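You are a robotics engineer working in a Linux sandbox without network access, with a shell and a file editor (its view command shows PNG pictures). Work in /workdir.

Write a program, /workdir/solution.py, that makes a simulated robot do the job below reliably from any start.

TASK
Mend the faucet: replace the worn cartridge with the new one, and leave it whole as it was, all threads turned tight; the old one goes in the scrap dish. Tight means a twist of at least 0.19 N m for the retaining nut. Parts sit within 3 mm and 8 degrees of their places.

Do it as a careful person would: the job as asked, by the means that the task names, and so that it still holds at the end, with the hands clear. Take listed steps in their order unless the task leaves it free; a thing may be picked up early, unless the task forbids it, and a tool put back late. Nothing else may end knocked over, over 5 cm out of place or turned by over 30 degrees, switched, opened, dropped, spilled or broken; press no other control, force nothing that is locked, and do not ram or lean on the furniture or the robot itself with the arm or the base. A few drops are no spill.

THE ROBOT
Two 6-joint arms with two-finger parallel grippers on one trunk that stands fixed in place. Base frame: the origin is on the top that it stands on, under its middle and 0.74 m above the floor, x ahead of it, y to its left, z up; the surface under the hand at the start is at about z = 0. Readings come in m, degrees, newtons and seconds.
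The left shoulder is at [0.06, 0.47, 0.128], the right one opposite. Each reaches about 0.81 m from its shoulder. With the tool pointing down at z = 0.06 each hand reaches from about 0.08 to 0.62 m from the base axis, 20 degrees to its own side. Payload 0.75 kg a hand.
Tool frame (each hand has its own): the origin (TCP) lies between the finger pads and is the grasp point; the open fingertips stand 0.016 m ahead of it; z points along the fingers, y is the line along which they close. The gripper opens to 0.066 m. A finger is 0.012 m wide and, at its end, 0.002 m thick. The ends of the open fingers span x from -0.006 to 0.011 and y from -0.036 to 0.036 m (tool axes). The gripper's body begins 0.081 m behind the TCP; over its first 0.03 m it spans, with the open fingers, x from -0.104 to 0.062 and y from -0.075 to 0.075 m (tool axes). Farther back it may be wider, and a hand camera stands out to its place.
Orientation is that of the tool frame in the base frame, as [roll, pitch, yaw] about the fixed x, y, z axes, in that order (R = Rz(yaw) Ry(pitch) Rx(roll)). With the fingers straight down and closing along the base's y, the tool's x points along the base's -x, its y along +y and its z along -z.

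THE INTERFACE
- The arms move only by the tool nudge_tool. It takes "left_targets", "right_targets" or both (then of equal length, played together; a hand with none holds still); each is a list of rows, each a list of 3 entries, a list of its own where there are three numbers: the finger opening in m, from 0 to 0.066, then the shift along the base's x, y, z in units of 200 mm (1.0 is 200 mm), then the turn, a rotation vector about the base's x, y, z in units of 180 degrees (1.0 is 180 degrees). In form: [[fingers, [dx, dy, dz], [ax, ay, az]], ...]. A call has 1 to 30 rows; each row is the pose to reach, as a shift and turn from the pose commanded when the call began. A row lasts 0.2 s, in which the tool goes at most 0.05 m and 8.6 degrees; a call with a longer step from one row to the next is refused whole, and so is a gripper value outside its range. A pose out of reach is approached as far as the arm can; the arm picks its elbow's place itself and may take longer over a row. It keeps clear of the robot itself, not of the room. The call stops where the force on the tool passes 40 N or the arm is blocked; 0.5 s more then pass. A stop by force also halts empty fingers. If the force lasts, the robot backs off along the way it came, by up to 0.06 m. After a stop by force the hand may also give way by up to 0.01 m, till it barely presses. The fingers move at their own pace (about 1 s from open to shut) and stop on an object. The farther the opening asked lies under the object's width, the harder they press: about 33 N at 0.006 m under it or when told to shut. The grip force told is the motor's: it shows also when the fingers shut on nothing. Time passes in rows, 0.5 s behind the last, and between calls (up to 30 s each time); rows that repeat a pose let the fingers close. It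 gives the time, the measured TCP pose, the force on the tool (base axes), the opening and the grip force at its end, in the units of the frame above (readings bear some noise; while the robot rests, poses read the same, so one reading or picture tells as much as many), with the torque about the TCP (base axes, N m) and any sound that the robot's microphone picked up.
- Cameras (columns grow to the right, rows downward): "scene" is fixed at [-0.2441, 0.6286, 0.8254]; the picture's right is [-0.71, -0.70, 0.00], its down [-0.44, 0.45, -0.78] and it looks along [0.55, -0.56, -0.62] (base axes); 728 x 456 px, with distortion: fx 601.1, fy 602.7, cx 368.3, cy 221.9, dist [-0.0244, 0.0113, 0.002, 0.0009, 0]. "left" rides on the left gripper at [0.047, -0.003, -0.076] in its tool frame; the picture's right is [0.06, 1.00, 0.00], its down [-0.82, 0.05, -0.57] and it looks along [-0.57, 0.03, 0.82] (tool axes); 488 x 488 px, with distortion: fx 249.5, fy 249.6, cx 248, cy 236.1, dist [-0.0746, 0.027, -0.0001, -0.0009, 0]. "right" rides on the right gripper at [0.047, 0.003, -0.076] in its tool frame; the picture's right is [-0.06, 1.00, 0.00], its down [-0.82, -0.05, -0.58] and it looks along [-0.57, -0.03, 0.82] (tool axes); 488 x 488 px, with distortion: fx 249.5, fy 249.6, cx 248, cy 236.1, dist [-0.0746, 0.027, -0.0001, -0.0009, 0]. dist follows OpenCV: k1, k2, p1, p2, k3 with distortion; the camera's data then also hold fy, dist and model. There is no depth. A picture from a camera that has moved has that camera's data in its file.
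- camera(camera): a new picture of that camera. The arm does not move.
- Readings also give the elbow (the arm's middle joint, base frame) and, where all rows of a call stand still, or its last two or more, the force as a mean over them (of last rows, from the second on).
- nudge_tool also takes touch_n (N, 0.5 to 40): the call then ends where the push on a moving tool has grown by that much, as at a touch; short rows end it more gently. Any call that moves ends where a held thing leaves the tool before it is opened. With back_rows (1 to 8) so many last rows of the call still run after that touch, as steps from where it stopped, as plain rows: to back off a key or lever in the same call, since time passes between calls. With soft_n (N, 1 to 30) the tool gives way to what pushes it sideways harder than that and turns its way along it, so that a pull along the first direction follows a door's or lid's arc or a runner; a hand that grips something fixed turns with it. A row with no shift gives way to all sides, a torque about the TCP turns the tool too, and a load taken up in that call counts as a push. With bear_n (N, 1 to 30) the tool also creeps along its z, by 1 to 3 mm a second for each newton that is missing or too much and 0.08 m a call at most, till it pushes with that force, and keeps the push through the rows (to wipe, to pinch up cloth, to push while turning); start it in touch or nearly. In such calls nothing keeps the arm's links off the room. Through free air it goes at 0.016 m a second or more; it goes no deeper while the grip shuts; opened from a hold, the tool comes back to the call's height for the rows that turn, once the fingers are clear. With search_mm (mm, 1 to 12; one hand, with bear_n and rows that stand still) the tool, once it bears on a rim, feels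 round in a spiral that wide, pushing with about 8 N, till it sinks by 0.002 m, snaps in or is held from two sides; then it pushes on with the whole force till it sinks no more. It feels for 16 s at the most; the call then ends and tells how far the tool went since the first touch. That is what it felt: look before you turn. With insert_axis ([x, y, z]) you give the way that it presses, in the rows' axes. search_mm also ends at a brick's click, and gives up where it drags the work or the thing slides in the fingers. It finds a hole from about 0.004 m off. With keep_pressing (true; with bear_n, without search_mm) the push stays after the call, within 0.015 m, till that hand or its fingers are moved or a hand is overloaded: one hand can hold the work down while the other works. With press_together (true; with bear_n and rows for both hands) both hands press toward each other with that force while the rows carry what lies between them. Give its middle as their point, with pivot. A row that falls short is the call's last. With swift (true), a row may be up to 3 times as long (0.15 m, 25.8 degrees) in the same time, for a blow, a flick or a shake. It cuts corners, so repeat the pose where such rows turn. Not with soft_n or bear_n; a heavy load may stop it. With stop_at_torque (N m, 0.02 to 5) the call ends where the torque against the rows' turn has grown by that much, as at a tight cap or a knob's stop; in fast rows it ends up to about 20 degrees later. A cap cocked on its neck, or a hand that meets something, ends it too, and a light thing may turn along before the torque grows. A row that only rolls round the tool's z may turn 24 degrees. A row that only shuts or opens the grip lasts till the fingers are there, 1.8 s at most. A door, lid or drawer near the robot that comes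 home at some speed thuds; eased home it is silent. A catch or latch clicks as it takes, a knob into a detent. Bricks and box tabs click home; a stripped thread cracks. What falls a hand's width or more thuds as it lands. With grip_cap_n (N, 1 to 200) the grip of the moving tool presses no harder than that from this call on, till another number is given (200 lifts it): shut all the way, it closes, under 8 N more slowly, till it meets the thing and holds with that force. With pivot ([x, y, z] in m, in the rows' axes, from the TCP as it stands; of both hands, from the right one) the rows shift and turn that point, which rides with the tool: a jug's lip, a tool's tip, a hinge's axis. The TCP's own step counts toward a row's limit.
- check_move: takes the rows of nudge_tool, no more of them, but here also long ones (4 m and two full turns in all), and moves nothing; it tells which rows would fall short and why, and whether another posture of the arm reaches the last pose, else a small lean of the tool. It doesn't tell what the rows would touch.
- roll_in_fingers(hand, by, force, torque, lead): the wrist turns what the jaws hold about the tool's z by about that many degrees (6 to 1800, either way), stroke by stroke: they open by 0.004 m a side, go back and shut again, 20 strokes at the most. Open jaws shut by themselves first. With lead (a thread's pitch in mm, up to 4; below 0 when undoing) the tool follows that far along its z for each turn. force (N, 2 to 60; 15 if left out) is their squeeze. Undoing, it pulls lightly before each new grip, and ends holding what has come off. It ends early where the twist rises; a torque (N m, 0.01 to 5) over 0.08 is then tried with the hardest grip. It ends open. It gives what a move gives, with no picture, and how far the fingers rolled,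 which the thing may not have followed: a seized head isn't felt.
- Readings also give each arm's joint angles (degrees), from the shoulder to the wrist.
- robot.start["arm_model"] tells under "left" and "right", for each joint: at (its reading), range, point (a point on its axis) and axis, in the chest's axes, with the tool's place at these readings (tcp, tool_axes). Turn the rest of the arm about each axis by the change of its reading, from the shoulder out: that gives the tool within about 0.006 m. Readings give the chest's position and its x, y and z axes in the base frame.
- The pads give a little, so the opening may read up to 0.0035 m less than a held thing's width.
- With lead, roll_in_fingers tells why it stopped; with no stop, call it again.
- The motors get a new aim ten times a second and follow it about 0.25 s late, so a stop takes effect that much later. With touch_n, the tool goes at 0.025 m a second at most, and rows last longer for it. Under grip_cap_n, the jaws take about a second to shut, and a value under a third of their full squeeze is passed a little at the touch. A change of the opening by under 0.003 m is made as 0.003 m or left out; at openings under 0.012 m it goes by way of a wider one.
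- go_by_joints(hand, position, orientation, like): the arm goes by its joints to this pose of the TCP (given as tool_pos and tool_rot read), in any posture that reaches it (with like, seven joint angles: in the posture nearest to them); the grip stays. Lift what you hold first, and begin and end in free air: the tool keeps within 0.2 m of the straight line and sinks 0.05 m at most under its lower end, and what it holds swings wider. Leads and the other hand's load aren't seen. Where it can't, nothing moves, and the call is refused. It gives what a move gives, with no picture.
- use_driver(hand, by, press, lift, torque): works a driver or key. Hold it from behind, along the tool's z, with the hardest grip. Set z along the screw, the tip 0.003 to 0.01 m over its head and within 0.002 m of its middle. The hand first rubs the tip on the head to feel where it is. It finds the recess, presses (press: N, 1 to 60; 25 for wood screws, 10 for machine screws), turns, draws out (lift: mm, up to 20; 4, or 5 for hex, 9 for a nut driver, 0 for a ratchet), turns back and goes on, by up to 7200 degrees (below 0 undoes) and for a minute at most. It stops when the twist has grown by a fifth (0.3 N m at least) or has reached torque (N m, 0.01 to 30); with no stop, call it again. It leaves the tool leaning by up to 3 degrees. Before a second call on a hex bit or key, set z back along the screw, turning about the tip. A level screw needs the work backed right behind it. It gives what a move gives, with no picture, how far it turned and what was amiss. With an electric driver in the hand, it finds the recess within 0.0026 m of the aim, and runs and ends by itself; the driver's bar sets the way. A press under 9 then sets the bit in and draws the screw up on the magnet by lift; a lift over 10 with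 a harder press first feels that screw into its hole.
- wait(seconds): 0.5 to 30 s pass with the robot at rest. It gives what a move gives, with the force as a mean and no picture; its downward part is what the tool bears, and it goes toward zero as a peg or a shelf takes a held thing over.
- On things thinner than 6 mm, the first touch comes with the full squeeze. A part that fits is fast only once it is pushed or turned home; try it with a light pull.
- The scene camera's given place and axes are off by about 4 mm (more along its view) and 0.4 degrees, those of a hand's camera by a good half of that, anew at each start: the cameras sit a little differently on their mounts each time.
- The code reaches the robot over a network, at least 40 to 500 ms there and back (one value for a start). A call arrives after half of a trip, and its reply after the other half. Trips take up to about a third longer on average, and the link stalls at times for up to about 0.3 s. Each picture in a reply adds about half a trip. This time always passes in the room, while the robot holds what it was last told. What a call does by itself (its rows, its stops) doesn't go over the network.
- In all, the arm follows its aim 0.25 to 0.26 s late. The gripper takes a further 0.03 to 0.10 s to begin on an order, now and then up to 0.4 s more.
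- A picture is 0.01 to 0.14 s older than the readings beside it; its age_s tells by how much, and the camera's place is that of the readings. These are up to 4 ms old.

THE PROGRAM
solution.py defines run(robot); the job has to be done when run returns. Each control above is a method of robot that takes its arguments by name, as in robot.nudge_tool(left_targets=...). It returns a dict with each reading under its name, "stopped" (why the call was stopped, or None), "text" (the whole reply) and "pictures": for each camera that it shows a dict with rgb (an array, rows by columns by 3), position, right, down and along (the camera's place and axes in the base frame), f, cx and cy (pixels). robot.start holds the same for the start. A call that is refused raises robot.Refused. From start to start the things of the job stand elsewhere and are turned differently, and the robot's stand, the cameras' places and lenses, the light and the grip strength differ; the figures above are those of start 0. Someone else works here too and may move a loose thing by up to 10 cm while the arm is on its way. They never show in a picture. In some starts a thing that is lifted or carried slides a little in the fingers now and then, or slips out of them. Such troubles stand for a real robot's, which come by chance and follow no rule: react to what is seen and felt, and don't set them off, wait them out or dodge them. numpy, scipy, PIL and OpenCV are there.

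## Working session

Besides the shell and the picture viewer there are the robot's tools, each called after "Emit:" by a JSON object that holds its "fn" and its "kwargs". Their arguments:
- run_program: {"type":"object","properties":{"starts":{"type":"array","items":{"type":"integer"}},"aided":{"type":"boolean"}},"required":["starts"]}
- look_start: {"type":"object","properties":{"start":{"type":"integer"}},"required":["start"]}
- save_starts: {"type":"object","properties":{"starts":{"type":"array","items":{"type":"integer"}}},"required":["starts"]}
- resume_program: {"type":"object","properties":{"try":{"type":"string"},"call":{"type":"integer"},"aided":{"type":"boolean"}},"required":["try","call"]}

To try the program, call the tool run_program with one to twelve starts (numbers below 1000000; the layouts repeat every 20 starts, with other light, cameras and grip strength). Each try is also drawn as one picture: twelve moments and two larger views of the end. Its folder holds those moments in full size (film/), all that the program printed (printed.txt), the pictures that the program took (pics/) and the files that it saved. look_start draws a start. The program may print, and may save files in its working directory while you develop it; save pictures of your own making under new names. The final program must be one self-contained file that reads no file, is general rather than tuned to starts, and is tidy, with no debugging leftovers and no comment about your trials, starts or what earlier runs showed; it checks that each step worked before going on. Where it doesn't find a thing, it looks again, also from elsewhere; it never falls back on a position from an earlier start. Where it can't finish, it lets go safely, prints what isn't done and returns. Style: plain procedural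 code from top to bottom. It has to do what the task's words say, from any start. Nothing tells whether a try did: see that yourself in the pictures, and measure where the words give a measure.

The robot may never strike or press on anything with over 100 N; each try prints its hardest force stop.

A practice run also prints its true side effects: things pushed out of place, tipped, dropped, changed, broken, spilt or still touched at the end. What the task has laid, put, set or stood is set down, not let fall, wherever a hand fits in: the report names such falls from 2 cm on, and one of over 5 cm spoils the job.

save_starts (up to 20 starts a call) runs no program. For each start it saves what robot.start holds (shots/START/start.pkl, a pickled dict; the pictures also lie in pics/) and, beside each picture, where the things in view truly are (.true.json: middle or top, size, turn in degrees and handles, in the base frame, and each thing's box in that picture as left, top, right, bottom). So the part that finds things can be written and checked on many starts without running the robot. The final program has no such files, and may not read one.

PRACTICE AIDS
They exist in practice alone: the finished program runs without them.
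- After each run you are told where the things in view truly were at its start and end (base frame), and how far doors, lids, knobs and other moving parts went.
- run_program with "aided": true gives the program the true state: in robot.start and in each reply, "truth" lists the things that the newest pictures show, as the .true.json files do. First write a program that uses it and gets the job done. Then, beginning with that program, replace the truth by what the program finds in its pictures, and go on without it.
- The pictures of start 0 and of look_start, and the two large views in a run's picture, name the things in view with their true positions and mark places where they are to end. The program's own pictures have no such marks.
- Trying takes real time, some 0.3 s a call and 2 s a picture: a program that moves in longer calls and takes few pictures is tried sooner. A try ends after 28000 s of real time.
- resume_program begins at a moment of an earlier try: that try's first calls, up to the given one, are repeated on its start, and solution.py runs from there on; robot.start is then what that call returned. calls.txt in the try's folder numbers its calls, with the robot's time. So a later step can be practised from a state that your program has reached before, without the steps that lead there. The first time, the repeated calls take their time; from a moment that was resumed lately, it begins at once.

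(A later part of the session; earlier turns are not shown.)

```bash
cd /workdir; cat dev/sheet.py; ls runs/084_start318/pics | grep png | wc -l; grep camera runs/084_start318/calls.txt | awk '{printf "%s:%s ", $1,$2}'; echo; ls runs/084_start318/pics | grep png | tr '\n' ' '; cat dev/src/35_seeing.py
```

```text
import sys, cv2, numpy as np, glob
run=sys.argv[1]; ims=[]
for n in sys.argv[2:]:
    f=glob.glob('/workdir/runs/%s/pics/%03d_*.png'%(run,int(n)))[0]
    im=cv2.resize(cv2.imread(f),(400,400)); cv2.putText(im,n,(4,16),0,0.6,(0,255,255),2); ims.append(im)
while len(ims)%4: ims.append(0*ims[0])
cv2.imwrite('/workdir/v/a.png',np.vstack([np.hstack(ims[i:i+4]) for i in range(0,len(ims),4)]))
81
3:3.3 5:6.0 7:7.9 9:10.0 11:12.8 13:15.1 15:18.0 17:20.6 19:23.6 21:26.6 24:40.1 26:42.8 28:44.7 30:46.9 32:49.6 34:52.0 36:54.9 38:57.5 40:60.4 42:63.3 46:79.5 49:83.0 51:85.3 53:88.0 63:106.5 66:112.7 69:116.9 72:120.1 74:124.1 85:144.7 88:153.0 91:157.4 138:283.0 140:286.8 151:308.4 154:316.4 157:320.1 160:323.6 162:327.1 172:346.4 175:354.6 178:358.3 181:361.6 185:368.6 195:382.6 200:393.8 203:397.6 208:403.6 222:433.2 225:436.6 232:444.9 236:451.5 249:468.9 252:476.1 255:479.0 257:481.2 261:492.1 276:513.4 280:523.8 283:527.4 285:529.6 289:540.5 346:685.2 349:690.6 350:691.0 354:701.6 356:705.2 358:709.2 362:727.3 365:730.8 367:732.8 371:741.6 388:765.3 391:771.7 394:775.5 397:778.9 401:787.8 418:813.6 
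000_left.png 000_right.png 000_scene.png 003_right.png 006_right.png 008_right.png 010_right.png 013_right.png 015_right.png 018_right.png 020_right.png 023_right.png 025_right.png 029_left.png 031_left.png 034_left.png 036_left.png 038_left.png 041_left.png 044_left.png 046_left.png 049_left.png 051_left.png 056_right.png 060_right.png 063_right.png 065_right.png 078_right.png 082_right.png 085_right.png 089_right.png 091_right.png 104_right.png 108_right.png 112_right.png 168_right.png 170_right.png 182_right.png 186_right.png 189_right.png 192_right.png 194_right.png 205_right.png 209_right.png 212_right.png 215_right.png 219_right.png 230_right.png 236_left.png 239_left.png 244_left.png 259_right.png 262_right.png 270_right.png 274_right.png 288_right.png 291_right.png 294_right.png 296_right.png 301_right.png 317_right.png 321_right.png 324_right.png 326_right.png 331_right.png 392_right.png 395_right.png 396_right.png 400_right.png 402_right.png 404_right.png 409_right.png 412_right.png 414_right.png 418_right.png 436_right.png 439_right.png 442_right.png 445_right.png 449_right.png 467_right.png 

# ---------------------------------------------------------------- keeping track of the things

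HOME = (0.30, -0.42, 0.28, 0, 0)
SURVEY = [(0.28, -0.38, 0.27, -30, -10), (0.26, -0.27, 0.27, 20, 0), (0.30, -0.18, 0.27, 0, 0),
          (0.27, -0.06, 0.26, 10, 10), (0.18, -0.06, 0.26, 60, -10), (0.19, -0.14, 0.26, 90, 10),
          (0.30, -0.10, 0.26, 140, -10), (0.34, -0.27, 0.25, 100, -15), (0.30, -0.31, 0.16, 50, 0),
          (0.26, -0.33, 0.15, -10, -5)]
BEHIND = (0.13, -0.2, 0.27, 195, 15)

# How each thing is searched for: the grid's step, the turns from its last yaw, and the score that counts as seen.
SEARCH = {"faucet": (0.008, np.arange(-180, 180, 6), 0.35), "dish": (0.008, np.arange(-90, 90, 10), 0.4),
          "card": (0.01, np.arange(-30, 31, 3), 0.25), "cartridge": (0.003, np.arange(-75, 90, 30), 0.42),
          "ring": (0.004, np.zeros(1), 0.5), "nut": (0.004, np.zeros(1), 0.5), "shroud": (0.004, np.zeros(1), 0.5),
          "handle": (0.004, np.arange(-180, 180, 8), 0.45)}
CLEAR = 0.47         # the score at which a lost part counts as found


def swing(arm, pose):
    """Goes by the joints to a pose, high over everything."""
    play(arm, sweep(arm, joints(arm), solve(arm, pose)))


def survey(arm):
    """Looks over the arm's half of the table and calibrates the arm on what it sees."""
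    views = []
    for place in SURVEY:
        swing(arm, own_side(arm, *place))
        views.append(look(arm))
    if calibrate(arm, views)[0] < 100:
        raise RuntimeError("the %s camera sees too little to calibrate its arm" % arm["hand"])
    for name in FIXED:
        arm["things"][name] = np.eye(3), UP * arm["table"]
    return views


def spot(arm, views, name, near, half, yaw=-90):
    """The likeliest pose and score of an upright thing around a place."""
    step, turns, _ = SEARCH[name]
    model = np.vstack([EDGES[name][::2], faucet_top(arm)[1][::6]]) if name == "faucet" else EDGES[name][::2]
    return scan(views, model, grid([near[0], near[1], arm["table"]], half, step), step, yaw + turns)


def only_red(view):
    """A copy of a view in which only the edges of red things count."""
    r, g, b = cv2.split(cv2.blur(view["rgb"].astype(np.float32), (3, 3)))
    return dict(view, edges={}, mask=cv2.dilate(np.uint8((r + b > 2.8 * g + 8) & (b > 0.58 * g)), np.ones((7, 7))))


def spot_loose(arm, views, name, near, half):
    """The likeliest pose and score of a part that may stand, lean, lie or be perched on something, anywhere around a place.

    Poses in which a close look has missed it count for less.
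    """
    step, turns, _ = SEARCH[name]
    places, found = grid([near[0], near[1], arm["table"]], half, step), [((np.eye(3), near), 0.0)]
    places[:, 2] += ground(arm, places)
    places = places[distance(arm, places + UP * 0.01, arm["things"].keys() - {name}) > 0.004]
    may_lean = (distance(arm, places + UP * 0.01, ("dish", "faucet")) < 0.035) | (name == "handle")
    perches = [grid(seat(arm, name)[1] + UP * height, 0.016, step) for height in np.arange(-step, 0.04, step)]
    if name == "ring":
        views = [only_red(view) for view in views]
        perches += [grid(pose[1] + UP * 0.033, 0.024, step) for other, pose in arm["things"].items() if other in ("nut", "shroud")]
    perches = [perch for perch in perches if np.linalg.norm((perch.mean(0) - near)[:2]) < 1.5 * half]
    for tilt, spin in [(tilt, spin) for part, tilt in TILTED if part == name for spin in (ON_EDGE if tilt == SIDEWAYS else [0])]:
        feet = places[may_lean | (tilt not in LEANING)] + UP * foot_height(name, tilt)
        feet = np.vstack([feet] + perches * (tilt < 45))
        tilted, yaws = turn([0, np.radians(tilt), 0]) @ yawed(spin), np.arange(0, 360, 10) if tilt % 180 else turns
        alike = [pos for rot, pos in arm["missed"] if abs(tilt_of(rot) - abs(tilt)) < 10]
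        misses = sum((np.linalg.norm((feet - pos)[:, :2], axis=1) < 0.02 for pos in alike), np.zeros(len(feet)))
        for count in set(misses):
            pose = scan(views, edges_of(name, tilted)[::2], feet[misses == count], step, yaws, tilted, tilt in (*LEANING, STEEP))[0]
            if tilt not in LEANING or not upright(pose) and tilt_of(pose[0]) < 22 - tilt:
                found.append((pose, showing(views, edges_of(name, tilted), pose) * (0.9 if tilt in LEANING else 1) * 0.6 ** count))
    return max(found, key=lambda pair: pair[1])


def sight(arm, name, views, spread):
    """Corrects a thing's pose from close views, its height too if there are several; tells whether it is there."""
    pose = arm["things"][name]
    own = model = edges_of(name, pose[0])
    twist = np.radians(np.ptp(SEARCH[name][1][:2])) / 2 * spread / 0.004
    if name == "faucet":
        pose = fit(views, model, pose, [spread, spread, 0, 0, 0, 5 * spread])[0][0], pose[1]
        (own, model), twist = faucet_top(arm), 0
    elif not upright(pose):
        twist, spread = 20 * spread, spread + 0.002
    pose, _ = fit(views, model, pose, [spread, spread, spread * (len(views) > 1), 0, 0, twist])
    there = agreement(views, own, pose[0], pose[1][None], 0.7)[0] > SEARCH[name][2] if upright(pose) else showing(views, own, pose) > 0.32
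    if there:
        arm["things"][name] = pose
    elif name in SEATS:
        arm["missed"].append(pose)
    return there


def look_from(arm, viewpoints):
    """A view from each viewpoint, which is a list of poses: from the first of them that the hand can get to."""
    views = [look(arm)]
    for poses in viewpoints:
        pose = next((pose for pose in poses if room(arm, pose) > MARGIN and route(arm, pose)), None)
        if pose:
            travel(arm, pose)
            views.append(look(arm))
    return views[1:] or views


def best_views(views, place):
    """The three views that show a place nearest to their middle, over the fingers."""
    return sorted(views, key=lambda view: np.linalg.norm(project(view, place) - view["lens"][:2, 2] * [1, 0.75]))[:3]


def note_part(arm, name, pose):
    """Notes where a part has been found: on its seat, or loose."""
    if upright(pose) and off_axis(arm, pose[1]) < 0.004 and abs(pose[1][2] - seat(arm, name)[1][2]) < 0.01:
        arm["stack"][name] = seat(arm, name)[1][2] - arm["things"]["faucet"][1][2]
        arm["things"].pop(name, None)
    else:
        arm["stack"].pop(name, None)
        arm["things"][name] = pose


def search(arm, name, wide, least=0.0):
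    """Looks for a thing that isn't at its place: from several sides around it, or over the arm's half of the table.

    Tells the score of its likeliest pose, and notes that pose if the score is no less than least.
    """
    (rot, place), middle = pose_of(arm, name), np.array([0.3, 0.4 * arm["points"][0][1], 0.0])
    if wide:
        views = look_from(arm, [[own_side(arm, *viewpoint)] for viewpoint in SURVEY[:8] + [BEHIND]])
    else:
        aims = [(place + share * (middle - place)) * [1, 1, 0] for share in np.arange(0, 1.1, 0.2)]
        views = look_from(arm, [[within_reach(arm, (down(yaw), aim + yawed(yaw) @ [-0.05, 0, 0.28])) for aim in aims]
                                for yaw in bearing(arm, place) + np.array([70, -10, -100])])
    if name not in SEATS:
        arm["things"][name], score = spot(arm, views, name, *((middle, 0.4) if wide else (place, 0.16)), yaw_of(rot))
        return score
    if off_axis(arm, place) < 0.08:
        faucet = arm["things"]["faucet"]
        arm["things"]["faucet"] = spot(arm, views, "faucet", faucet[1], 0.04, yaw_of(faucet[0]))[0]
    if wide:
        tiles = [tile for tile in grid(middle, 0.32, 0.16) if tile[0] < 0.6]
        pose, score = max((spot_loose(arm, best_views(views, tile), name, tile, 0.08) for tile in tiles), key=lambda pair: pair[1])
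    else:
        pose, score = spot_loose(arm, views, name, place, 0.2)
    if score >= least:
        note_part(arm, name, pose)
    return score if wide or score >= CLEAR else max(score, search(arm, name, wide=True, least=score))


def visit(arm, name, viewpoint):
    """Goes to the pose that viewpoint() gives and finds the thing from there, searching where it has moved."""
    for searches in range(3):
        if searches:
            search(arm, name, wide=searches > 1)
        if name in arm["stack"]:
            break
        travel(arm, viewpoint())
        view = look(arm)
        if sight(arm, name, [view], 0.004):
            return view
    raise RuntimeError("the %s isn't where it seemed to be" % name)
```

```bash
cd /workdir; python dev/sheet.py 084_start318 89 91 104 108 392 395 396 400 402 404 409 412
```

```text
(no output)
```

View /workdir/v/a.png

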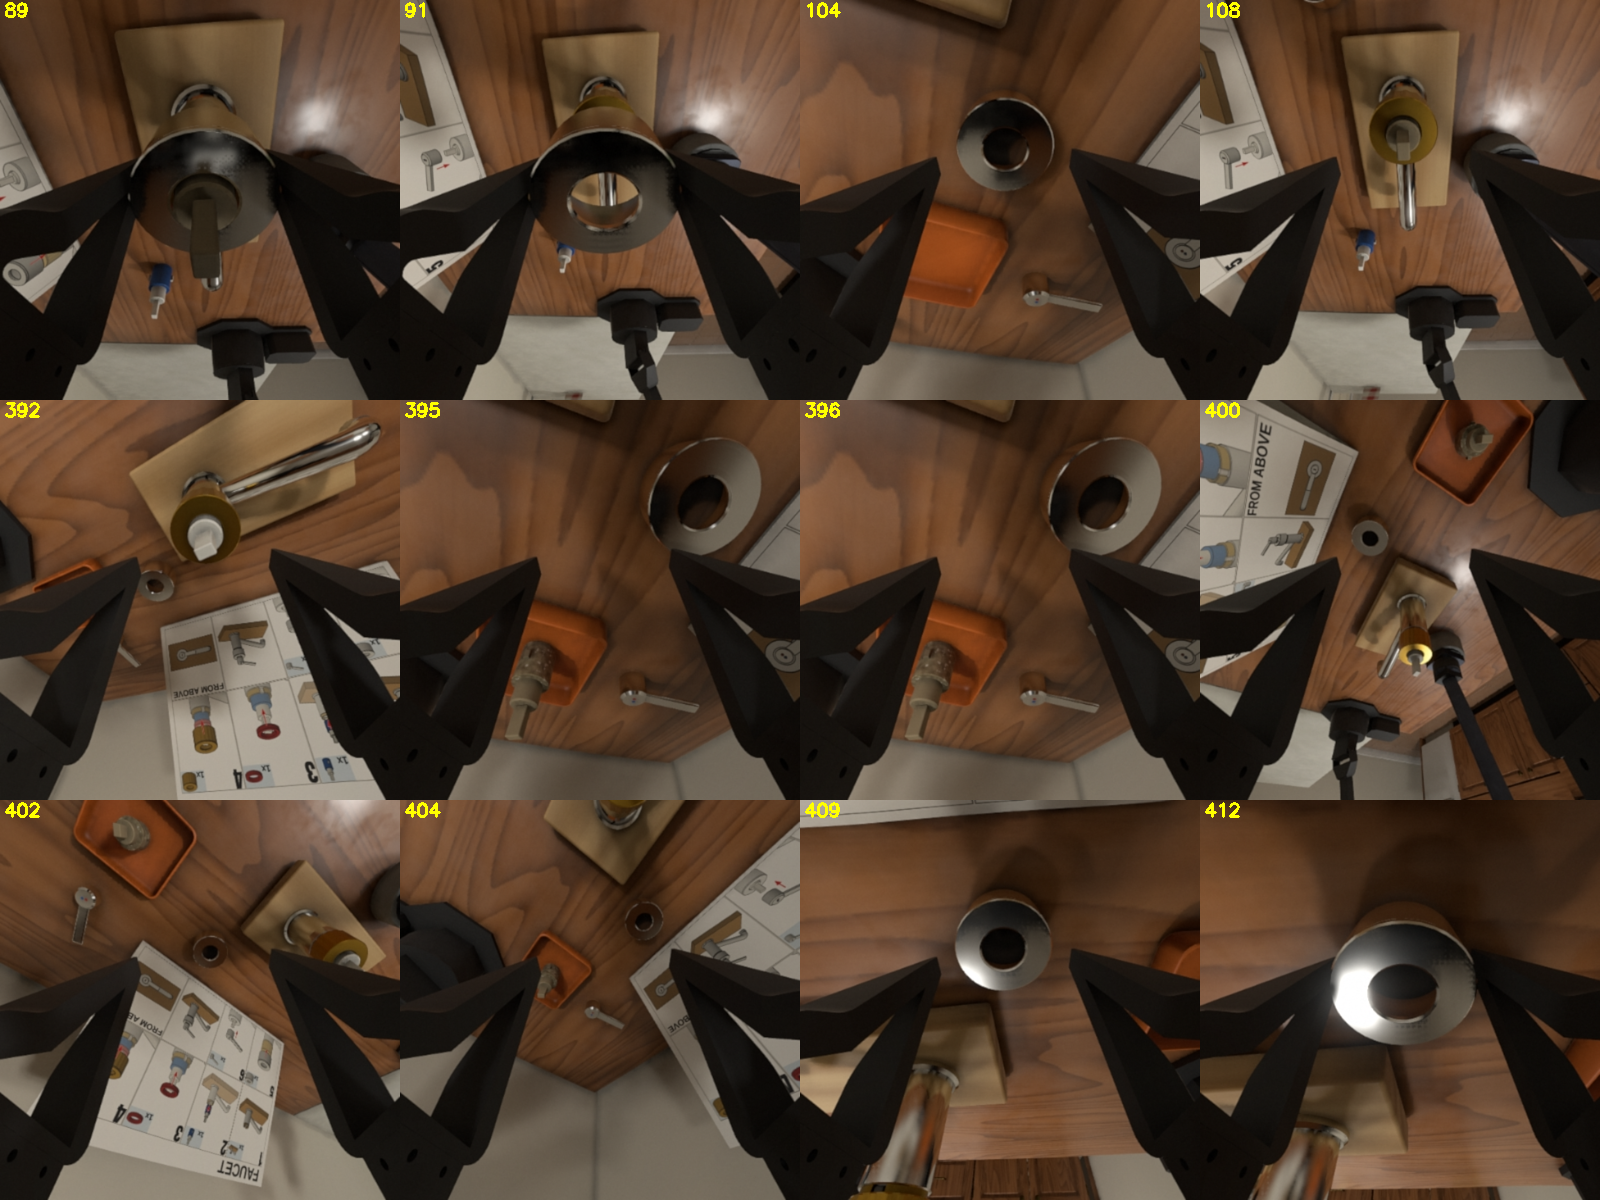

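```bash
cd /workdir; ls runs/083_start317/pics | grep png | tr '\n' ' '; echo; awk '{printf "%s:%s%s ", $1,$2,($4=="camera"?"C":"")}' runs/083_start317/calls.txt | tr ' ' '\n' | sed -n 195,375p | tr '\n' ' '; echo; echo; ls runs/084_start321/pics | grep png | tr '\n' ' '; cat dev/src/10_base.py
```

```text
000_left.png 000_right.png 000_scene.png 004_right.png 006_right.png 008_right.png 011_right.png 013_right.png 015_right.png 018_right.png 020_right.png 022_right.png 025_right.png 029_left.png 031_left.png 034_left.png 036_left.png 038_left.png 041_left.png 043_left.png 045_left.png 048_left.png 050_left.png 056_right.png 059_right.png 064_right.png 066_right.png 079_right.png 082_right.png 086_right.png 091_right.png 093_right.png 105_right.png 109_right.png 113_right.png 174_right.png 177_right.png 188_right.png 191_right.png 194_right.png 196_right.png 198_right.png 209_right.png 213_right.png 216_right.png 221_right.png 225_right.png 236_right.png 242_left.png 245_left.png 249_left.png 267_right.png 270_right.png 276_right.png 281_right.png 290_right.png 302_right.png 305_right.png 309_right.png 314_right.png 326_right.png 337_right.png 341_right.png 345_right.png 350_right.png 363_right.png 374_right.png 377_right.png 380_right.png 386_right.png 402_right.png 405_right.png 408_right.png 411_right.png 415_right.png 426_right.png 429_right.png 433_right.png 435_right.png 440_right.png 506_right.png 509_right.png 512_right.png 515_right.png 520_right.png 538_right.png 541_right.png 544_right.png 548_right.png 552_right.png 568_right.png 
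195:331.8 196:332.8 197:333.8 198:334.8 199:335.6 200:337.2 201:339.4 202:339.5C 203:342.1 204:343.9 205:347.3 206:349.8 207:349.8C 208:351.0 209:353.2 210:353.3C 211:354.4 212:355.4 213:357.2 214:357.4C 215:359.3 216:364.0 217:368.2 218:369.0 219:370.3 220:371.3 221:372.5 222:373.7 223:374.6 224:376.3 225:379.1 226:381.6 227:386.6 228:391.7 229:394.1 230:394.2C 231:395.1 232:396.9 233:397.1C 234:398.2 235:399.2 236:400.2 237:401.3 238:403.1 239:403.2C 240:405.2 241:407.3 242:410.0 243:410.8 244:410.9C 245:412.5 246:413.8 247:414.8 248:416.0 249:417.2 250:418.6 251:420.5 252:420.6C 253:424.3 254:426.3 255:427.5 256:428.6 257:429.6 258:430.6 259:431.4 260:433.0 261:435.0 262:436.1 263:436.2C 264:437.1 265:439.0 266:439.1C 267:440.3 268:441.3 269:442.9 270:443.0C 271:445.0 272:447.1 273:449.9 274:450.8 275:450.8C 276:452.4 277:454.1 278:455.1 279:456.1 280:457.1 281:458.1 282:459.4 283:460.6 284:461.8 285:463.7 286:463.8C 287:467.5 288:469.6 289:470.8 290:471.8 291:472.8 292:473.8 293:474.6 294:476.2 295:478.2 296:479.3 297:479.4C 298:480.6 299:482.4 300:482.5C 301:483.6 302:484.6 303:486.4 304:486.5C 305:488.5 306:490.6 307:493.6 308:494.4 309:494.5C 310:496.1 311:497.3 312:498.3 313:499.3 314:500.4 315:501.4 316:502.4 317:503.6 318:504.8 319:506.0 320:507.8 321:507.9C 322:511.6 323:513.7 324:514.9 325:515.9 326:516.9 327:517.9 328:518.7 329:520.3 330:522.5 331:523.6 332:523.7C 333:524.7 334:526.6 335:526.7C 336:527.8 337:529.6 338:529.7C 339:531.7 340:533.8 341:536.7 342:537.5 343:537.6C 344:539.1 345:540.4 346:541.4 347:542.4 348:543.4 349:544.4 350:545.4 351:546.6 352:547.6 353:549.0 354:550.2 355:551.5 356:552.3 357:553.9 358:556.0 359:556.2C 360:559.3 361:561.9 362:562.0C 363:562.9 364:564.3 365:564.4C 366:566.2 367:566.3C 368:568.2 369:571.0 370:574.3 371:574.4C 372:576.0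 373:578.2 374:579.2 375:580.4 

000_left.png 000_right.png 000_scene.png 003_right.png 006_right.png 008_right.png 010_right.png 013_right.png 015_right.png 017_right.png 020_right.png 022_right.png 025_right.png 029_left.png 031_left.png 034_left.png 036_left.png 038_left.png 041_left.png 043_left.png 045_left.png 048_left.png 050_left.png 056_right.png 059_right.png 063_right.png 065_right.png 079_right.png 083_right.png 086_right.png 090_right.png 096_right.png 099_right.png 102_right.png 104_right.png 108_right.png 111_right.png 115_right.png 117_right.png 131_right.png 136_right.png 139_right.png 189_right.png 191_right.png 202_right.png 207_right.png 210_right.png 212_right.png 214_right.png 225_right.png 228_right.png 231_right.png 235_right.png 239_right.png 250_right.png 255_left.png 258_left.png 263_left.png 268_left.png 290_left.png 293_left.png 298_left.png 316_right.png 319_right.png 322_right.png 326_right.png 343_right.png 346_right.png 349_right.png 352_right.png 357_right.png 368_right.png 371_right.png 374_right.png 376_right.png 381_right.png 442_right.png 446_right.png 449_right.png 451_right.png 456_right.png 474_right.png 477_right.png 480_right.png 482_right.png 486_right.png 505_right.png """Replaces the faucet's worn cartridge with the new one.

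Each hand first calibrates its arm from its own pictures. The right hand takes the faucet apart
and puts it together again; the left one brings the new cartridge into the right one's reach.
Things are found by matching their edges in the hand cameras' pictures. Lengths are in metres.
"""
import cv2
import numpy as np
from scipy.optimize import least_squares
from scipy.spatial.transform import Rotation

UP = np.array([0.0, 0.0, 1.0])
JOINTS = [0, 1, 3, 4, 5, 6]                              # the readings that belong to real joints
BAND = np.radians([0.30, 0.48, 0.45, 0.09, 0.12, 0.28])  # how far friction lets each joint trail
GIVE = np.radians([0.30, 0.24, 0.24, 0.0, 0.0, 0.0])     # how far each joint yields to one N m
WRIST = 0.2                                              # from the TCP back to the wrist
REACH = 0.59                                             # from the shoulder to the wrist, at most
ELBOW = 0.085                                            # how far the upper arm may lean toward a side wall
OPEN = 0.066


# ---------------------------------------------------------------- poses: (rotation matrix, place)

def turn(vector):
    return cv2.Rodrigues(np.asarray(vector, float))[0]


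def turn_between(new, old):
    return Rotation.from_matrix(new @ old.T).as_rotvec()


def yawed(yaw):
    return turn(UP * np.radians(yaw))


def yaw_of(rot):
    return np.degrees(np.arctan2(rot[1, 0], rot[0, 0]))


def tilt_of(rot):
    return np.degrees(np.arccos(np.clip(rot[2, 2], -1, 1)))


def down(yaw, lean=0.0):
    """Fingers down, the camera looking toward yaw; lean swings the fingers that way."""
    return yawed(yaw) @ turn([0, -np.radians(lean), 0]) @ np.diag([-1.0, 1.0, -1.0])


def chain(outer, inner):
    return outer[0] @ inner[0], outer[1] + outer[0] @ inner[1]


def undo(pose):
    return pose[0].T, -pose[0].T @ pose[1]


def raised(pose, height):
    return pose[0], pose[1] + UP * height


def square_up(matrix):
    u, _, v = np.linalg.svd(matrix)
    return u @ v


# ---------------------------------------------------------------- the arm's geometry

def read_pose(reply, hand):
    rot = Rotation.from_euler("xyz", reply[hand + "_tool_rot"], degrees=True).as_matrix()
    return rot, np.array(reply[hand + "_tool_pos"], float)


def camera_pose(picture):
    axes = np.array([picture["right"], picture["down"], picture["along"]]).T
    return square_up(axes), np.array(picture["position"], float)


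def make_arm(robot, hand):
    """All that is known of one arm and of what it has seen, in its own calibrated frame."""
    start = robot.start
    model, chest = start["arm_model"][hand], np.array(start["chest position"])
    axes = np.array(model["axis"])[JOINTS]
    arm = dict(robot=robot, hand=hand, axes=axes / np.linalg.norm(axes, axis=1, keepdims=True),
               points=np.array(model["point"])[JOINTS] + chest, at=np.radians(model["at"])[JOINTS],
               limits=np.radians(model["range"])[JOINTS], tcp=np.array(model["tcp"]) + chest,
               tool=square_up(np.array(model["tool_axes"]).T),
               camera=chain(undo(read_pose(start, hand)), camera_pose(start["pictures"][hand])),
               offset=np.zeros(6), mount=np.zeros(6), sag=np.zeros(6), table=0.0,
               opening=OPEN, push=0.0, held=None, stack={}, things={}, missed=[])
    note(arm, start)
    arm["aim"] = arm["q"] + sag(arm, arm["q"])
    return arm


def forward(arm, q):
    """The tool's pose at these joint angles, and the Jacobian."""
    rot, pos, axes, points = np.eye(3), np.zeros(3), [], []
    for axis, point, angle in zip(arm["axes"], arm["points"], q - arm["at"]):
        axes.append(rot @ axis)
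        points.append(rot @ point + pos)
        rot = rot @ turn(axis * angle)
        pos = points[-1] - rot @ point
    tcp = rot @ arm["tcp"] + pos
    return rot @ arm["tool"], tcp, np.vstack([np.cross(axes, tcp - np.array(points)).T, np.array(axes).T])


def inverse(arm, pose, q):
    """Joint angles near q that give the pose, or None."""
    for _ in range(60):
        rot, pos, jacobian = forward(arm, q)
        miss = np.r_[pose[1] - pos, turn_between(pose[0], rot)]
        if np.abs(miss).max() < 1e-6:
            return q
        step = np.linalg.solve(jacobian.T @ jacobian + 1e-6 * np.eye(6), jacobian.T @ miss)
        q = q + step / max(1.0, np.abs(step).max() / 0.4)
    return None


def stretch(arm, rot, pos):
    """The wrist's distance from the shoulder."""
    return np.linalg.norm(pos - WRIST * rot[..., 2] - arm["points"][1], axis=-1)


def posture(arm, rot, pos):
    """Roughly, the shoulder's two angles and the elbow's angle at a tool pose."""
    way, length = pos - WRIST * rot[:, 2] - arm["points"][1], stretch(arm, rot, pos)
    bend = np.arccos(min(length / 0.606, 1))
    return np.arctan2(way[1], way[0]) * arm["axes"][0][2], np.arccos(way[2] / length) - bend - 0.18, 2 * bend + 0.19


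def elbow_out(q):
    """How far the upper arm leans out beside the shoulder."""
    return -0.306 * np.sin(q[0]) * np.sin(q[1])


def within_reach(arm, pose):
    """The pose, with the fingers leaning outward if it is too far off or bends the wrist too much, and inward if it is too near."""
    rot, pos = pose
    side = np.cross(pos - arm["points"][0], UP) / np.hypot(*(pos - arm["points"][0])[:2])
    for _ in range(60):
        q = posture(arm, rot, pos)
        forearm = turn(arm["axes"][0] * q[0]) @ [np.sin(q[1] + q[2]), 0, np.cos(q[1] + q[2])]
        lean = int(stretch(arm, rot, pos) > REACH + 0.005 or forearm @ rot[:, 2] < -0.37) - int(q[1] < 0 and elbow_out(q) > ELBOW)
        if not lean:
            break
        rot = turn(side * 0.015 * lean) @ rot
    return rot, pos


def leeway(arm, q):
    """How far the joints are from the ends of their ranges."""
    return -1.0 if q is None else (np.ptp(arm["limits"], axis=1) / 2 - abs(q - arm["offset"] - arm["limits"].mean(1))).min()


def solve(arm, pose):
    """The true joint angles for a pose, with the elbow up and the wrist bent down, or None."""
    q = np.r_[posture(arm, *pose), 0.0, 0.0, 0.0]
    rot, _, jacobian = forward(arm, q)
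    (x, y, z), axes = rot.T @ pose[0][:, 2], rot.T @ jacobian[3:]
    q[3:5] = np.arctan2(y * axes[1, 4], x * axes[1, 4]) * axes[2, 3], np.arctan2(np.hypot(x, y), z)
    q[5] = np.radians(yaw_of(forward(arm, q)[0].T @ pose[0])) * axes[2, 5]
    q = inverse(arm, pose, q)
    return q if leeway(arm, q) > 0.15 and q[4] > 0.25 else None


def note(arm, reply):
    """Keeps a reply; the pose in it is read more finely than the joints."""
    q = np.radians(reply[arm["hand"] + "_joint angles"])[JOINTS]
    exact = inverse(arm, read_pose(reply, arm["hand"]), q)
    arm["reply"], arm["q"] = reply, q if exact is None else exact
    return reply


def reading(arm, name):
    return arm["reply"][arm["hand"] + "_" + name]


def joints(arm):
    return arm["q"] + arm["offset"]


def tool(arm):
    return forward(arm, joints(arm))[:2]


# ---------------------------------------------------------------- moving

def sag(arm, q):
    """How far the command has to lead the joints to bear the arm's weight."""
    reach = np.hypot(*(forward(arm, q)[1] - arm["points"][0])[:2])
    return arm["sag"] + np.radians([0, -0.65 - 3.5 * (reach - 0.33), -0.45, 0, 0, 0])


def play(arm, path, free=True, push=0.0, hold=0, **options):
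    """Runs through true joint angles, each led by its friction, pushing down with push newtons.

    In free air, what the joints still miss corrects the sag. Tells whether the path was run whole;
    a stop that wasn't asked for is a mishap, and so is the loss of what the hand holds.
    """
    if any(q is None or leeway(arm, np.r_[q[:5], 0]) < 0 for q in path):    # the wrist's roll alone may fall short
        raise RuntimeError("a place is out of the %s arm's reach" % arm["hand"])
    for first in range(0, len(path), 27):
        part = [np.clip(q - arm["offset"], *(arm["limits"] + [0.05, -0.05]).T) for q in path[first:first + 27]]
        start, (rot0, pos0, jacobian), rows = arm["q"], forward(arm, arm["aim"]), []
        leads = BAND * np.clip(np.gradient([start] + part, axis=0)[1:] * len(part) / np.radians(0.1), -1, 1)
        for q, lead, force in zip(part, leads, np.linspace(arm["push"], push, len(part) + 1)[1:]):
            aim = q + sag(arm, q) + lead - GIVE * jacobian[2] * force
            rot, pos, _ = forward(arm, aim)
            rows.append(np.r_[(pos - pos0) / 0.2, turn_between(rot, rot0) / np.pi])
        lead_in = int(max(np.linalg.norm(rows[0][:3]) / 0.23, np.linalg.norm(rows[0][3:]) / 0.045))
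        rows = [rows[0] * (i + 1) / (lead_in + 1) for i in range(lead_in)] + rows + rows[-1:] * hold
        targets = [[arm["opening"], row[:3].tolist(), row[3:].tolist()] for row in rows]
        reply = note(arm, arm["robot"].nudge_tool(**{arm["hand"] + "_targets": targets}, **options))
        stop, short = reply["stopped"], "out of reach" in reply["text"]
        arm["aim"], arm["push"] = (arm["q"] + sag(arm, arm["q"]), 0.0) if stop or short else (aim, push)
        if arm["held"] and reading(arm, "width") < arm["width"] - 0.003:
            raise RuntimeError("the %s slipped in the fingers" % arm["held"])
        if stop and options:
            return False
        if stop or free and np.linalg.norm(forward(arm, arm["q"])[1] - forward(arm, q)[1]) > 0.025:
            raise RuntimeError("the %s arm was stopped (%s)" % (arm["hand"], stop or "it falls short"))
        if free and not short:
            went, slack = arm["q"] - start, aim - arm["q"] - sag(arm, arm["q"])
            slid = (went * lead > 0) & (abs(went) > np.radians(0.15))
            change = np.where(slid, 0.4 * (slack - lead), 0.7 * (slack - np.clip(slack, -BAND, BAND)))
            lag = arm["sag"] + np.clip(change, -0.015, 0.015)
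            arm["sag"] = np.clip(lag, -0.02, 0.02)
            arm["aim"] = aim - lag + arm["sag"]
    return True


def move(arm, pose, step=0.02, free=True):
    """Moves the tool along a straight line, step metres a row."""
    rot0, pos0 = tool(arm)
    spin = turn_between(pose[0], rot0)
    count = int(max(np.linalg.norm(pose[1] - pos0) / step, np.linalg.norm(spin) / np.radians(6))) + 1
    path = [joints(arm)]
    while len(path) <= count and path[-1] is not None:
        part = len(path) / count
        path.append(inverse(arm, within_reach(arm, (turn(spin * part) @ rot0, pos0 + (pose[1] - pos0) * part)), path[-1]))
    play(arm, path[1:], free)


def sweep(arm, start, end):
    """Evenly spaced joint angles from start to end, near enough to each other for rows."""
    if end is None:
        raise RuntimeError("a place is out of the %s arm's reach" % arm["hand"])
    poses = [forward(arm, q) for q in np.linspace(start, end, 9)]
    pace = max(max(np.linalg.norm(b[1] - a[1]) / 0.03, np.linalg.norm(turn_between(b[0], a[0])) / np.radians(7))
               for a, b in zip(poses, poses[1:]))
    return list(np.linspace(start, end, int(8 * pace) + 2)[1:])


def settle(arm, pose, within=0.0008):
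    """Works the tool onto a nearby pose; joints that would only stick are left alone."""
    weight = np.array([1, 1, 0.5, 0.05, 0.05, 0.05])
    for _ in range(5):
        q = joints(arm)
        rot, pos, jacobian = forward(arm, q)
        miss = np.r_[pose[1] - pos, turn_between(pose[0], rot)]
        if np.linalg.norm(miss[:2]) < within and abs(miss[2]) < 2 * within and np.linalg.norm(miss[3:]) < 20 * within:
            return
        if np.linalg.norm(miss[:3]) > 0.012:
            raise RuntimeError("something is in the %s hand's way" % arm["hand"])
        loose = abs(np.linalg.solve(jacobian, miss)) > np.radians([0.2, 0.3, 0.35, 0, 0, 0.4])
        q[loose] += np.linalg.lstsq(jacobian[:, loose] * weight[:, None], miss * weight, rcond=None)[0]
        play(arm, [q], hold=1)


def fingers(arm, opening):
    """Opens or shuts the fingers and tells their width."""
    arm["opening"] = opening
    note(arm, arm["robot"].nudge_tool(**{arm["hand"] + "_targets": [[opening, [0, 0, 0], [0, 0, 0]]] * 3}))
    return reading(arm, "width")


# ---------------------------------------------------------------- pictures and calibration

def look(arm):
    picture = arm["robot"].camera(camera=arm["hand"])["pictures"][arm["hand"]]
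    exact = inverse(arm, chain(camera_pose(picture), undo(arm["camera"])), arm["q"])
    view = dict(rgb=picture["rgb"], edges={}, mask=1, q=arm["q"] if exact is None else exact,
                dist=np.array(picture.get("dist", np.zeros(5)), float),
                lens=np.array([[picture["f"], 0, picture["cx"]], [0, picture.get("fy", picture["f"]), picture["cy"]], [0, 0, 1]]))
    view["rot"], view["pos"] = true_camera(arm, view["q"])
    return view


def true_camera(arm, q):
    rot, pos = arm["camera"]
    return chain(forward(arm, q + arm["offset"]), (rot @ turn(arm["mount"][:3]), pos + arm["mount"][3:]))


def project(view, points):
    local = (points - view["pos"]) @ view["rot"]
    k1, k2, p1, p2, k3 = view["dist"]
    depth = np.maximum(local[..., 2], 1e-3)
    x, y = local[..., 0] / depth, local[..., 1] / depth
    r = np.minimum(x * x + y * y, 3.0)
    gain = 1 + r * (k1 + r * (k2 + r * k3))
    flat = np.stack([x * gain + 2 * p1 * x * y + p2 * (r + 2 * x * x), y * gain + 2 * p2 * x * y + p1 * (r + 2 * y * y)], -1)
    return flat * view["lens"].diagonal()[:2] + view["lens"][:2, 2]


def camera_rays(view, pixels):
    pixels = np.asarray(pixels, float).reshape(-1, 1, 2)
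    flat = cv2.undistortPointsIter(pixels, view["lens"], view["dist"], None, None, (3, 20, 1e-8)).reshape(-1, 2)
    rays = np.c_[flat, np.ones(len(flat))]
    return rays / np.linalg.norm(rays, axis=1, keepdims=True)


def match_views(views):
    """Pairs of rays that show the same spot: first view, second view, first ray, second ray."""
    bright = np.median([view["rgb"].max(2) for view in views], 0)
    no_fingers = cv2.erode((bright > 0.45 * np.percentile(bright, 75)).astype(np.uint8), np.ones((9, 9)))
    sift = cv2.SIFT_create(2000, contrastThreshold=0.01, enable_precise_upscale=True)
    found, pairs = [], []
    for view in views:
        spots, codes = sift.detectAndCompute(cv2.cvtColor(view["rgb"], cv2.COLOR_RGB2GRAY), no_fingers)
        found.append((camera_rays(view, [spot.pt for spot in spots]), np.sqrt(codes / codes.sum(1, keepdims=True))))
    for i, (rays_a, codes_a) in enumerate(found):
        for j, (rays_b, codes_b) in enumerate(found[:i]):
            gap = np.sqrt(np.maximum(2 - 2 * codes_a @ codes_b.T, 0))
            best, two = gap.argmin(1), np.partition(gap, 1, axis=1)
            a = np.flatnonzero((two[:, 0] < 0.75 * two[:, 1]) & (gap.argmin(0)[best] == np.arange(len(best))))
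            pairs.append(np.c_[np.full(len(a), i), np.full(len(a), j), rays_a[a], rays_b[best[a]]])
    pairs = np.vstack(pairs)
    return pairs[:, 0].astype(int), pairs[:, 1].astype(int), pairs[:, 2:5], pairs[:, 5:]


def calibrate(arm, views):
    """Fits the joints' offsets, the camera's mount and the table's height to overlapping views."""
    first, second, rays_a, rays_b = match_views(views)

    def misses(x):
        arm["offset"], arm["mount"], arm["table"] = np.r_[0, x[:5]], x[5:11], x[11]
        rot, pos = map(np.array, zip(*[true_camera(arm, view["q"]) for view in views]))
        a, b = np.einsum("nij,nj->ni", rot[first], rays_a), np.einsum("nij,nj->ni", rot[second], rays_b)
        base = pos[second] - pos[first]
        plane_a, plane_b = np.cross(base, a), np.cross(base, b)
        across = (plane_a * b).sum(1) / np.sqrt((plane_a ** 2).sum(1) + (plane_b ** 2).sum(1))
        spot = pos[first] + a * (x[11] - pos[first, 2:]) / np.minimum(a[:, 2:], -0.05) - pos[second]
        along = (np.cross(b, spot) * plane_b).sum(1) / np.linalg.norm(spot, axis=1) / np.linalg.norm(plane_b, axis=1)
        return 250 * across, 180 * along, np.maximum(a[:, 2], b[:, 2]) < -0.5

    spread = np.r_[np.radians([0.7, 0.7, 4, 0.7, 4, 0.25, 0.25, 0.25]), 0.002, 0.002, 0.002, 0.01]
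    x = np.zeros(12)
    for scale, flat in [(4, 0), (2, 0), (1, 0), (0.5, 0), (0.4, 4), (0.4, 2), (0.4, 1), (0.3, 0.6), (0.3, 0.4), (0.3, 0.4)]:
        across, along, steep = misses(x)
        weight = 1 / (1 + (across / scale) ** 2 / 4)
        on_table = steep * weight / (1 + (along / flat) ** 2 / 4) / flat if flat else 0 * weight

        def cost(y):
            across, along, _ = misses(y * spread)
            return np.r_[across * weight / scale / 2, along * on_table / 2, y]

        x = least_squares(cost, x / spread, max_nfev=4).x * spread
    across, along, steep = misses(x)
    for view in views:
        view["rot"], view["pos"] = true_camera(arm, view["q"])
    return int((abs(across) < 0.7).sum()), int((steep & (abs(across) < 0.7) & (abs(along) < 0.8)).sum())
```

```bash
cd /workdir; cat dev/harness.py; cat dev/stub.py; cat dev/stub_resume.py; cat dev/entry.py; cat dev/rebuild.py; tail -5 dev/cases.txt
```

```text
"""Development: runs the source with a log of what it does."""
import sys,glob,pickle,traceback,os,time,zlib
import numpy as np, cv2
G={}
for _f in sorted(glob.glob('/workdir/dev/src/*.py')): exec(compile(open(_f).read(),_f,'exec'),G)
np.set_printoptions(precision=1,suppress=True,linewidth=220)
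S=dict(n=0,depth=0,views=[],fits=[],truth={},arms={},robot=None)
STATES={}
FAULTS=[]
S['phase']=[]
LOG=open('log.txt','w')
def say(*a): print('%4d'%S['n'],' '*S['depth'],*a,file=LOG,flush=True)
class Spy:
    def __init__(s,robot): s._r=robot; s.start=robot.start; s.Refused=robot.Refused; s.seen(robot.start)
    def seen(s,r):
        for t in r.get('truth') or []:
            if 'centre' not in t: continue
            old=S['truth'].get(t['name']); S['truth'][t['name']]=t
            a=[a for a in S['arms'].values() if a['held'] and a['held'] in t['name'] and a['hand']+'_tool_pos' in r and np.linalg.norm(np.subtract(r[a['hand']+'_tool_pos'],t['centre']))<0.085]
            if a:
                a=a[0]; h=a['hand']; R,p=G['forward'](a,G['inverse'](a,G['read_pose'](r,h),np.radians(r[h+'_joint angles'])[G['JOINTS']])+a['offset'])[:2]
                tl=np.degrees(np.arccos(min(1,(R@a['in hand'][0])[2,2]))); now=np.array([(p[2]-t['centre'][2])*1000,abs(t['tilt']-tl)]); last=S.get('rel')
                if tl<4 and (last is None or last[0]!=t['name'] or abs(now-last[1]).max()>2.2):
                    say('    H',t['name'],'below TCP %.1f'%now[0],'tilt',t['tilt'],'z',t['foot_top_z'][0],'w %.1f'%(1000*r[h+'_width']),'SLID' if last and last[0]==t['name'] else ''); S['rel']=t['name'],now
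                continue
            if old and (np.linalg.norm(np.subtract(old['centre'],t['centre']))>0.0015 or abs(old['tilt']-t['tilt'])>1 or abs(old['yaw']-t['yaw'])>1.5):
                say('    T',t['name'],t['centre'],t['yaw'],t['tilt'],t['foot_top_z'])
    def fault(s,k):
        h='right' if 'right_targets' in k else 'left'; a=S['arms'][h]; rows=k[h+'_targets']
        if not a['held']: S['way']=0; return
        name,way,when=FAULTS[0]
        if a['held']!=name or len(k)>1 or when not in S['phase']: return
        steps=S.get('way',0)+np.cumsum(0.2*np.linalg.norm(np.diff([[0,0,0]]+[r[1] for r in rows],axis=0),axis=1)); S['way']=steps[-1]
        if steps[-1]<way or len(rows)<4: return
        i=min(int(np.argmax(steps>=way)),25); FAULTS.pop(0); rows=[list(r) for r in (rows+rows[-1:]*4)[:i+4]]
        for r in rows[i:i+3]: r[0]=min(0.066,a['width']+0.009)
        rot0,pos0,_=G['forward'](a,a['aim']); r=s._r.nudge_tool(**{h+'_targets':rows}); s.seen(r)
        R,p=G['read_pose'](r,h); d=(p-pos0)/0.2-rows[-1][1]; t=G['turn_between'](R,G['turn'](np.pi*np.array(rows[-1][2]))@rot0)/np.pi
        r=dict(s._r.nudge_tool(**{h+'_targets':[[0,d.tolist(),t.tolist()]]*6})); S['n']+=1
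        r['stopped']='injected slip of the '+name; return r
    def __getattr__(s,name):
        f=getattr(s._r,name)
        def g(**k):
            STATES[S['n']]=pickle.dumps({h:dict(a,robot=None,reply=None) for h,a in S['arms'].items()})
            r=s.fault(k) if name=='nudge_tool' and FAULTS else None
            if r is None: r=f(**k)
            S['n']+=1; s.seen(r)
            if r.get('stopped'): say('    STOP',r['stopped'])
            if 'out of reach' in r.get('text',''): say('    SHORT',r['text'][r['text'].index('out of reach'):][:200].replace('\n',' '))
            if r.get('heard'): say('    HEARD',r['heard'])
            return r
        return g
def pose(p): return '%s y%.1f t%s'%(p[1]*1000,G['yaw_of'](p[0]),np.degrees(p[0][:2,2]))
def state(a):
    h=a['hand']; r=a['reply']
    return '%s F%s Mz %.2f w %.1f'%(pose(G['tool'](a)),np.array(r[h+'_ft_force']),r[h+'_moment'][2],r[h+'_width']*1000)
def short(x):
    if isinstance(x,str): return x
    if isinstance(x,(bool,np.bool_)): return str(x)
    if isinstance(x,(int,float)): return '%.4g'%x
    if isinstance(x,tuple) and len(x)==2 and isinstance(x[0],np.ndarray) and x[0].shape==(3,3): return pose(x)
    if isinstance(x,tuple) and all(isinstance(k,(int,float)) for k in x): return str(x)
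    return ''
def wrap(name,before=False,after=True):
    if name not in G: return
    f=G[name]
    def g(*a,**k):
        head=name+'('+', '.join(filter(None,map(short,a)))+')'
        if before: say(head,a[0]['hand']); S['depth']+=1
        S['phase'].append(name)
        try: r=f(*a,**k)
        finally: S['depth']-=before; S['phase'].pop()
        if after: say(head,'->',short(r),state(a[0]))
        return r
    G[name]=g
for n in 'pick park mount scrap tighten unscrew snap_on put_on search set_down survey take_off free_hand fetch rake'.split(): wrap(n,True,False)
for n in 'travel settle fingers lower roll lift_clear'.split(): wrap(n)
G['print']=lambda *a:(print(*a),say('!!',*a))
def _look(arm,f=G['look']):
    v=f(arm); v['k']=len(S['views']); S['views'].append(dict({k:v[k] for k in ('q','dist','lens','rot','pos')},jpg=cv2.imencode('.png',v['rgb'])[1],n=S['n'],hand=arm['hand'],tool=G['tool'](arm),held=arm['held'],inhand=arm.get('in hand'),truth=dict(S['truth']))); return v
G['look']=_look
quiet=[0]
def _fit(views,model,p,spread,*a,f=G['fit'],**k):
    r=f(views,model,p,spread,*a,**k)
    if not quiet[0]:
        say('  fit#%d v%s'%(len(S['fits']),[v['k'] for v in views]),len(model),'%.2f'%r[1],pose(r[0]),'d',(r[0][1]-p[1])*1000,'%.1f'%(G['yaw_of'](r[0][0]@p[0].T))); S['fits'].append(([v['k'] for v in views],model,p,r,spread))
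    return r
G['fit']=_fit
def _sight(arm,name,views,spread,f=G['sight']):
    r=f(arm,name,views,spread); p=arm['things'][name] if r else S['fits'][-1][3][0]
    say('  SIGHT',name,list(arm['stack'])[-1:] if name=='faucet' else '',len(views),bool(r),'%.2f'%G['agreement'](views,G['faucet_top'](arm)[0] if name=='faucet' else G['edges_of'](name,p[0]),p[0],p[1][None],0.7)[0]); return r
G['sight']=_sight
def _scan(views,model,*a,f=G['scan'],**k):
    quiet[0]=1; t=time.time(); r=f(views,model,*a,**k); quiet[0]=0
    say('  scan#%d v%s'%(len(S['fits']),[v['k'] for v in views]),len(model),'%.2f'%r[1],pose(r[0]),'%.1fs'%(time.time()-t)); S['fits'].append(([v['k'] for v in views],model,r[0],r,None)); return r
G['scan']=_scan
def _cal(arm,views,f=G['calibrate']):
    r=f(arm,views); say('  calibrate',r,np.degrees(arm['offset']),arm['mount'][3:]*1000,'table %.1f'%(arm['table']*1000))
    for v in views: S['views'][v['k']].update(rot=v['rot'],pos=v['pos'])
    return r
G['calibrate']=_cal
def _play(arm,path,free=True,*a,f=G['play'],**k):
    r=f(arm,path,free,*a,**k); m=np.linalg.norm(G['tool'](arm)[1]-G['forward'](arm,path[-1])[1])
    if free and m>0.008: say('    MISS %.1f'%(1000*m))
    return r
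G['play']=_play
def _go(arm,*a,f=G['let_go']):
    S['rel']=None; return f(arm,*a)
G['let_go']=_go
def _arm(robot,hand,f=G['make_arm']):
    S['arms'][hand]=f(robot,hand); return S['arms'][hand]
G['make_arm']=_arm
cv2.setNumThreads(1)
def _lower(arm,goal,press,f=G['lower']):
    if press>0.004:
        p=G['seat'](arm,arm['held'])
        T=S['truth']; n=[t for k,t in T.items() if arm['held'] in k and 'worn' not in k and 'old' not in k]; b=T.get('faucet body')
        v=G['look'](arm); n=[t for k,t in T.items() if arm['held'] in k and 'worn' not in k]
        if n and b:
            n=n[0]; a=np.radians(b['yaw']); ax=np.array(b['centre'][:2])+0.05*np.array([np.cos(a),np.sin(a)]); c=np.array(n['centre'][:2])
            if arm['held']=='handle': a=np.radians(n['yaw']); c=c+0.029*np.array([np.cos(a),np.sin(a)])
            R,tp=G['tool'](arm); R=G['yawed'](b['yaw']-G['yaw_of'](arm['things']['faucet'][0]))@R; est=G['chain'](G['tool'](arm),arm['in hand'])
            say('  ENTRY',arm['held'],'v%d'%v['k'],'true off',1000*R[:2,:2].T@(c-ax),'est',1000*R[:2,:2].T@(est[1]-p[1])[:2],'inhand',1000*arm['in hand'][1],'dyaw %.1f'%((n['yaw']-b['yaw']+180)%360-180),'tilt',n['tilt'],'z %.1f est %.1f'%(1000*n['foot_top_z'][0],1000*(est[1][2]-arm['things']['faucet'][1][2])))
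    return f(arm,goal,press)
G['lower']=_lower
def restore(robot,run,n):
    L=pickle.load(open(glob.glob('/workdir/runs/%s*'%run)[0]+'/log.pkl','rb')); S['arms']=pickle.loads(L['states'][n]); S['n']=n
    for a in S['arms'].values(): a['robot']=robot; a.setdefault('missed',[]); G['note'](a,robot.start)
    return S['arms']['right'],S['arms']['left']
def run(robot,job=None):
    t=time.time()
    try: (job or G['run'])(Spy(robot)); say('END'); [say('  F',t['name'],t['centre'],t['yaw'],t['tilt'],t['foot_top_z']) for t in S['truth'].values()]
    except Exception as e: say(traceback.format_exc()); print('FAILED',repr(e))
    print('calls',S['n'],'real %.0f s'%(time.time()-t))
    pickle.dump(dict(views=S['views'],fits=S['fits'],states=STATES,arms={h:dict(a,robot=None,reply=None) for h,a in S['arms'].items()}),open('log.pkl','wb'))
import sys; sys.path.insert(0,'/workdir/dev')
from harness import run
import sys,re; sys.path.insert(0,'/workdir/dev')
import numpy as np, harness as H
G=H.G
def run(robot):
    for line in open('/workdir/dev/cases.txt'):
        r,n,name,step=line.split()
        if abs(float(open('/workdir/runs/%s/calls.txt'%r).readlines()[int(n)-1].split()[1])-robot.start['clock'])<0.06: break
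    else: raise SystemExit('no case')
    right,left=H.restore(robot,r,int(n))
    def job(spy):
        for a in (right,left): a['robot']=spy
        if right['held']: right['things'][name]=(np.eye(3),np.r_[G['tool'](right)[1][:2],right['table']]); right['held']=None
        G['search'](right,name,False)
        G['attempt'](G[step],name,right,left)
    H.run(robot,job)
import re,glob,sys,numpy as np
np.set_printoptions(precision=2,suppress=True)
D={}
for f in sorted(glob.glob('/workdir/runs/*/log.txt')):
    if not (sys.argv[1]<=f.split('/')[3][:3]<=sys.argv[2]): continue
    for l in open(f):
        m=re.search(r'ENTRY (\w+) v\d+ true off \[(.*?)\] est \[(.*?)\] inhand \[(.*?)\].* z (\S+) est (\S+)',l)
        if m: D.setdefault(m[1],[]).append(np.r_[[float(x) for x in (m[2]+' '+m[3]+' '+m[4]).split()],float(m[5])-float(m[6])])
for k,v in D.items():
    v=np.array(v); v=v[abs(v[:,:2]).max(1)<8]; d=v[:,:2]-v[:,2:4]
    print(k,len(v),'true',v[:,:2].mean(0),v[:,:2].std(0),'true-est',d.mean(0),d.std(0),'inhand',v[:,4:7].mean(0),v[:,4:7].std(0),'dz %.2f %.2f'%(v[:,7].mean(),v[:,7].std()),'corr with inhand x %.2f'%np.corrcoef(d[:,0],v[:,4])[0,1])
"""Rebuilds the arms' state for a run without a log, from its survey pictures."""
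import sys,pickle,glob,json; sys.path.insert(0,'/workdir/dev')
import numpy as np, cv2
G={}
for _f in sorted(glob.glob('/workdir/dev/src/*.py')): exec(compile(open(_f).read(),_f,'exec'),G)
def view(arm,f):
    p=json.load(open(f[:-3]+'json')); p['rgb']=cv2.imread(f)[...,::-1].copy()
    pose=G['chain'](G['camera_pose'](p),G['undo'](arm['camera']))
    q=G['solve'](dict(arm,offset=np.zeros(6)),pose)
    class R:
        def camera(s,camera): return dict(pictures={camera:p})
    return G['look'](dict(arm,robot=R(),q=q))
def build(run,start):
    class R: pass
    R.start=pickle.load(open('/workdir/shots/%d/start.pkl'%start,'rb'))
    right,left=G['make_arm'](R,'right'),G['make_arm'](R,'left')
    files={h:sorted(glob.glob('/workdir/runs/%s/pics/*_%s.png'%(run,h)))[1:] for h in ('right','left')}
    views={a['hand']:iter([view(a,f) for f in files[a['hand']][:10]]) for a in (right,left)}
    look,swing=G['look'],G['swing']; G['look']=lambda a:next(views[a['hand']]); G['swing']=lambda *a:None
    G['look_around'](right,left); G['look'],G['swing']=look,swing
    for a in (right,left): a['robot']=None
    return right,left
if __name__=='__main__':
    arms=build(sys.argv[1],int(sys.argv[2])); pickle.dump(arms,open('/workdir/dev/arms_%s.pkl'%sys.argv[2],'wb'))
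    for k,p in arms[0]['things'].items(): print(k,p[1].round(4),round(G['yaw_of'](p[0]),1))
    print(np.degrees(arms[0]['offset']))
077_start197 84 shroud take_off
077_start201 469 handle put_on
```

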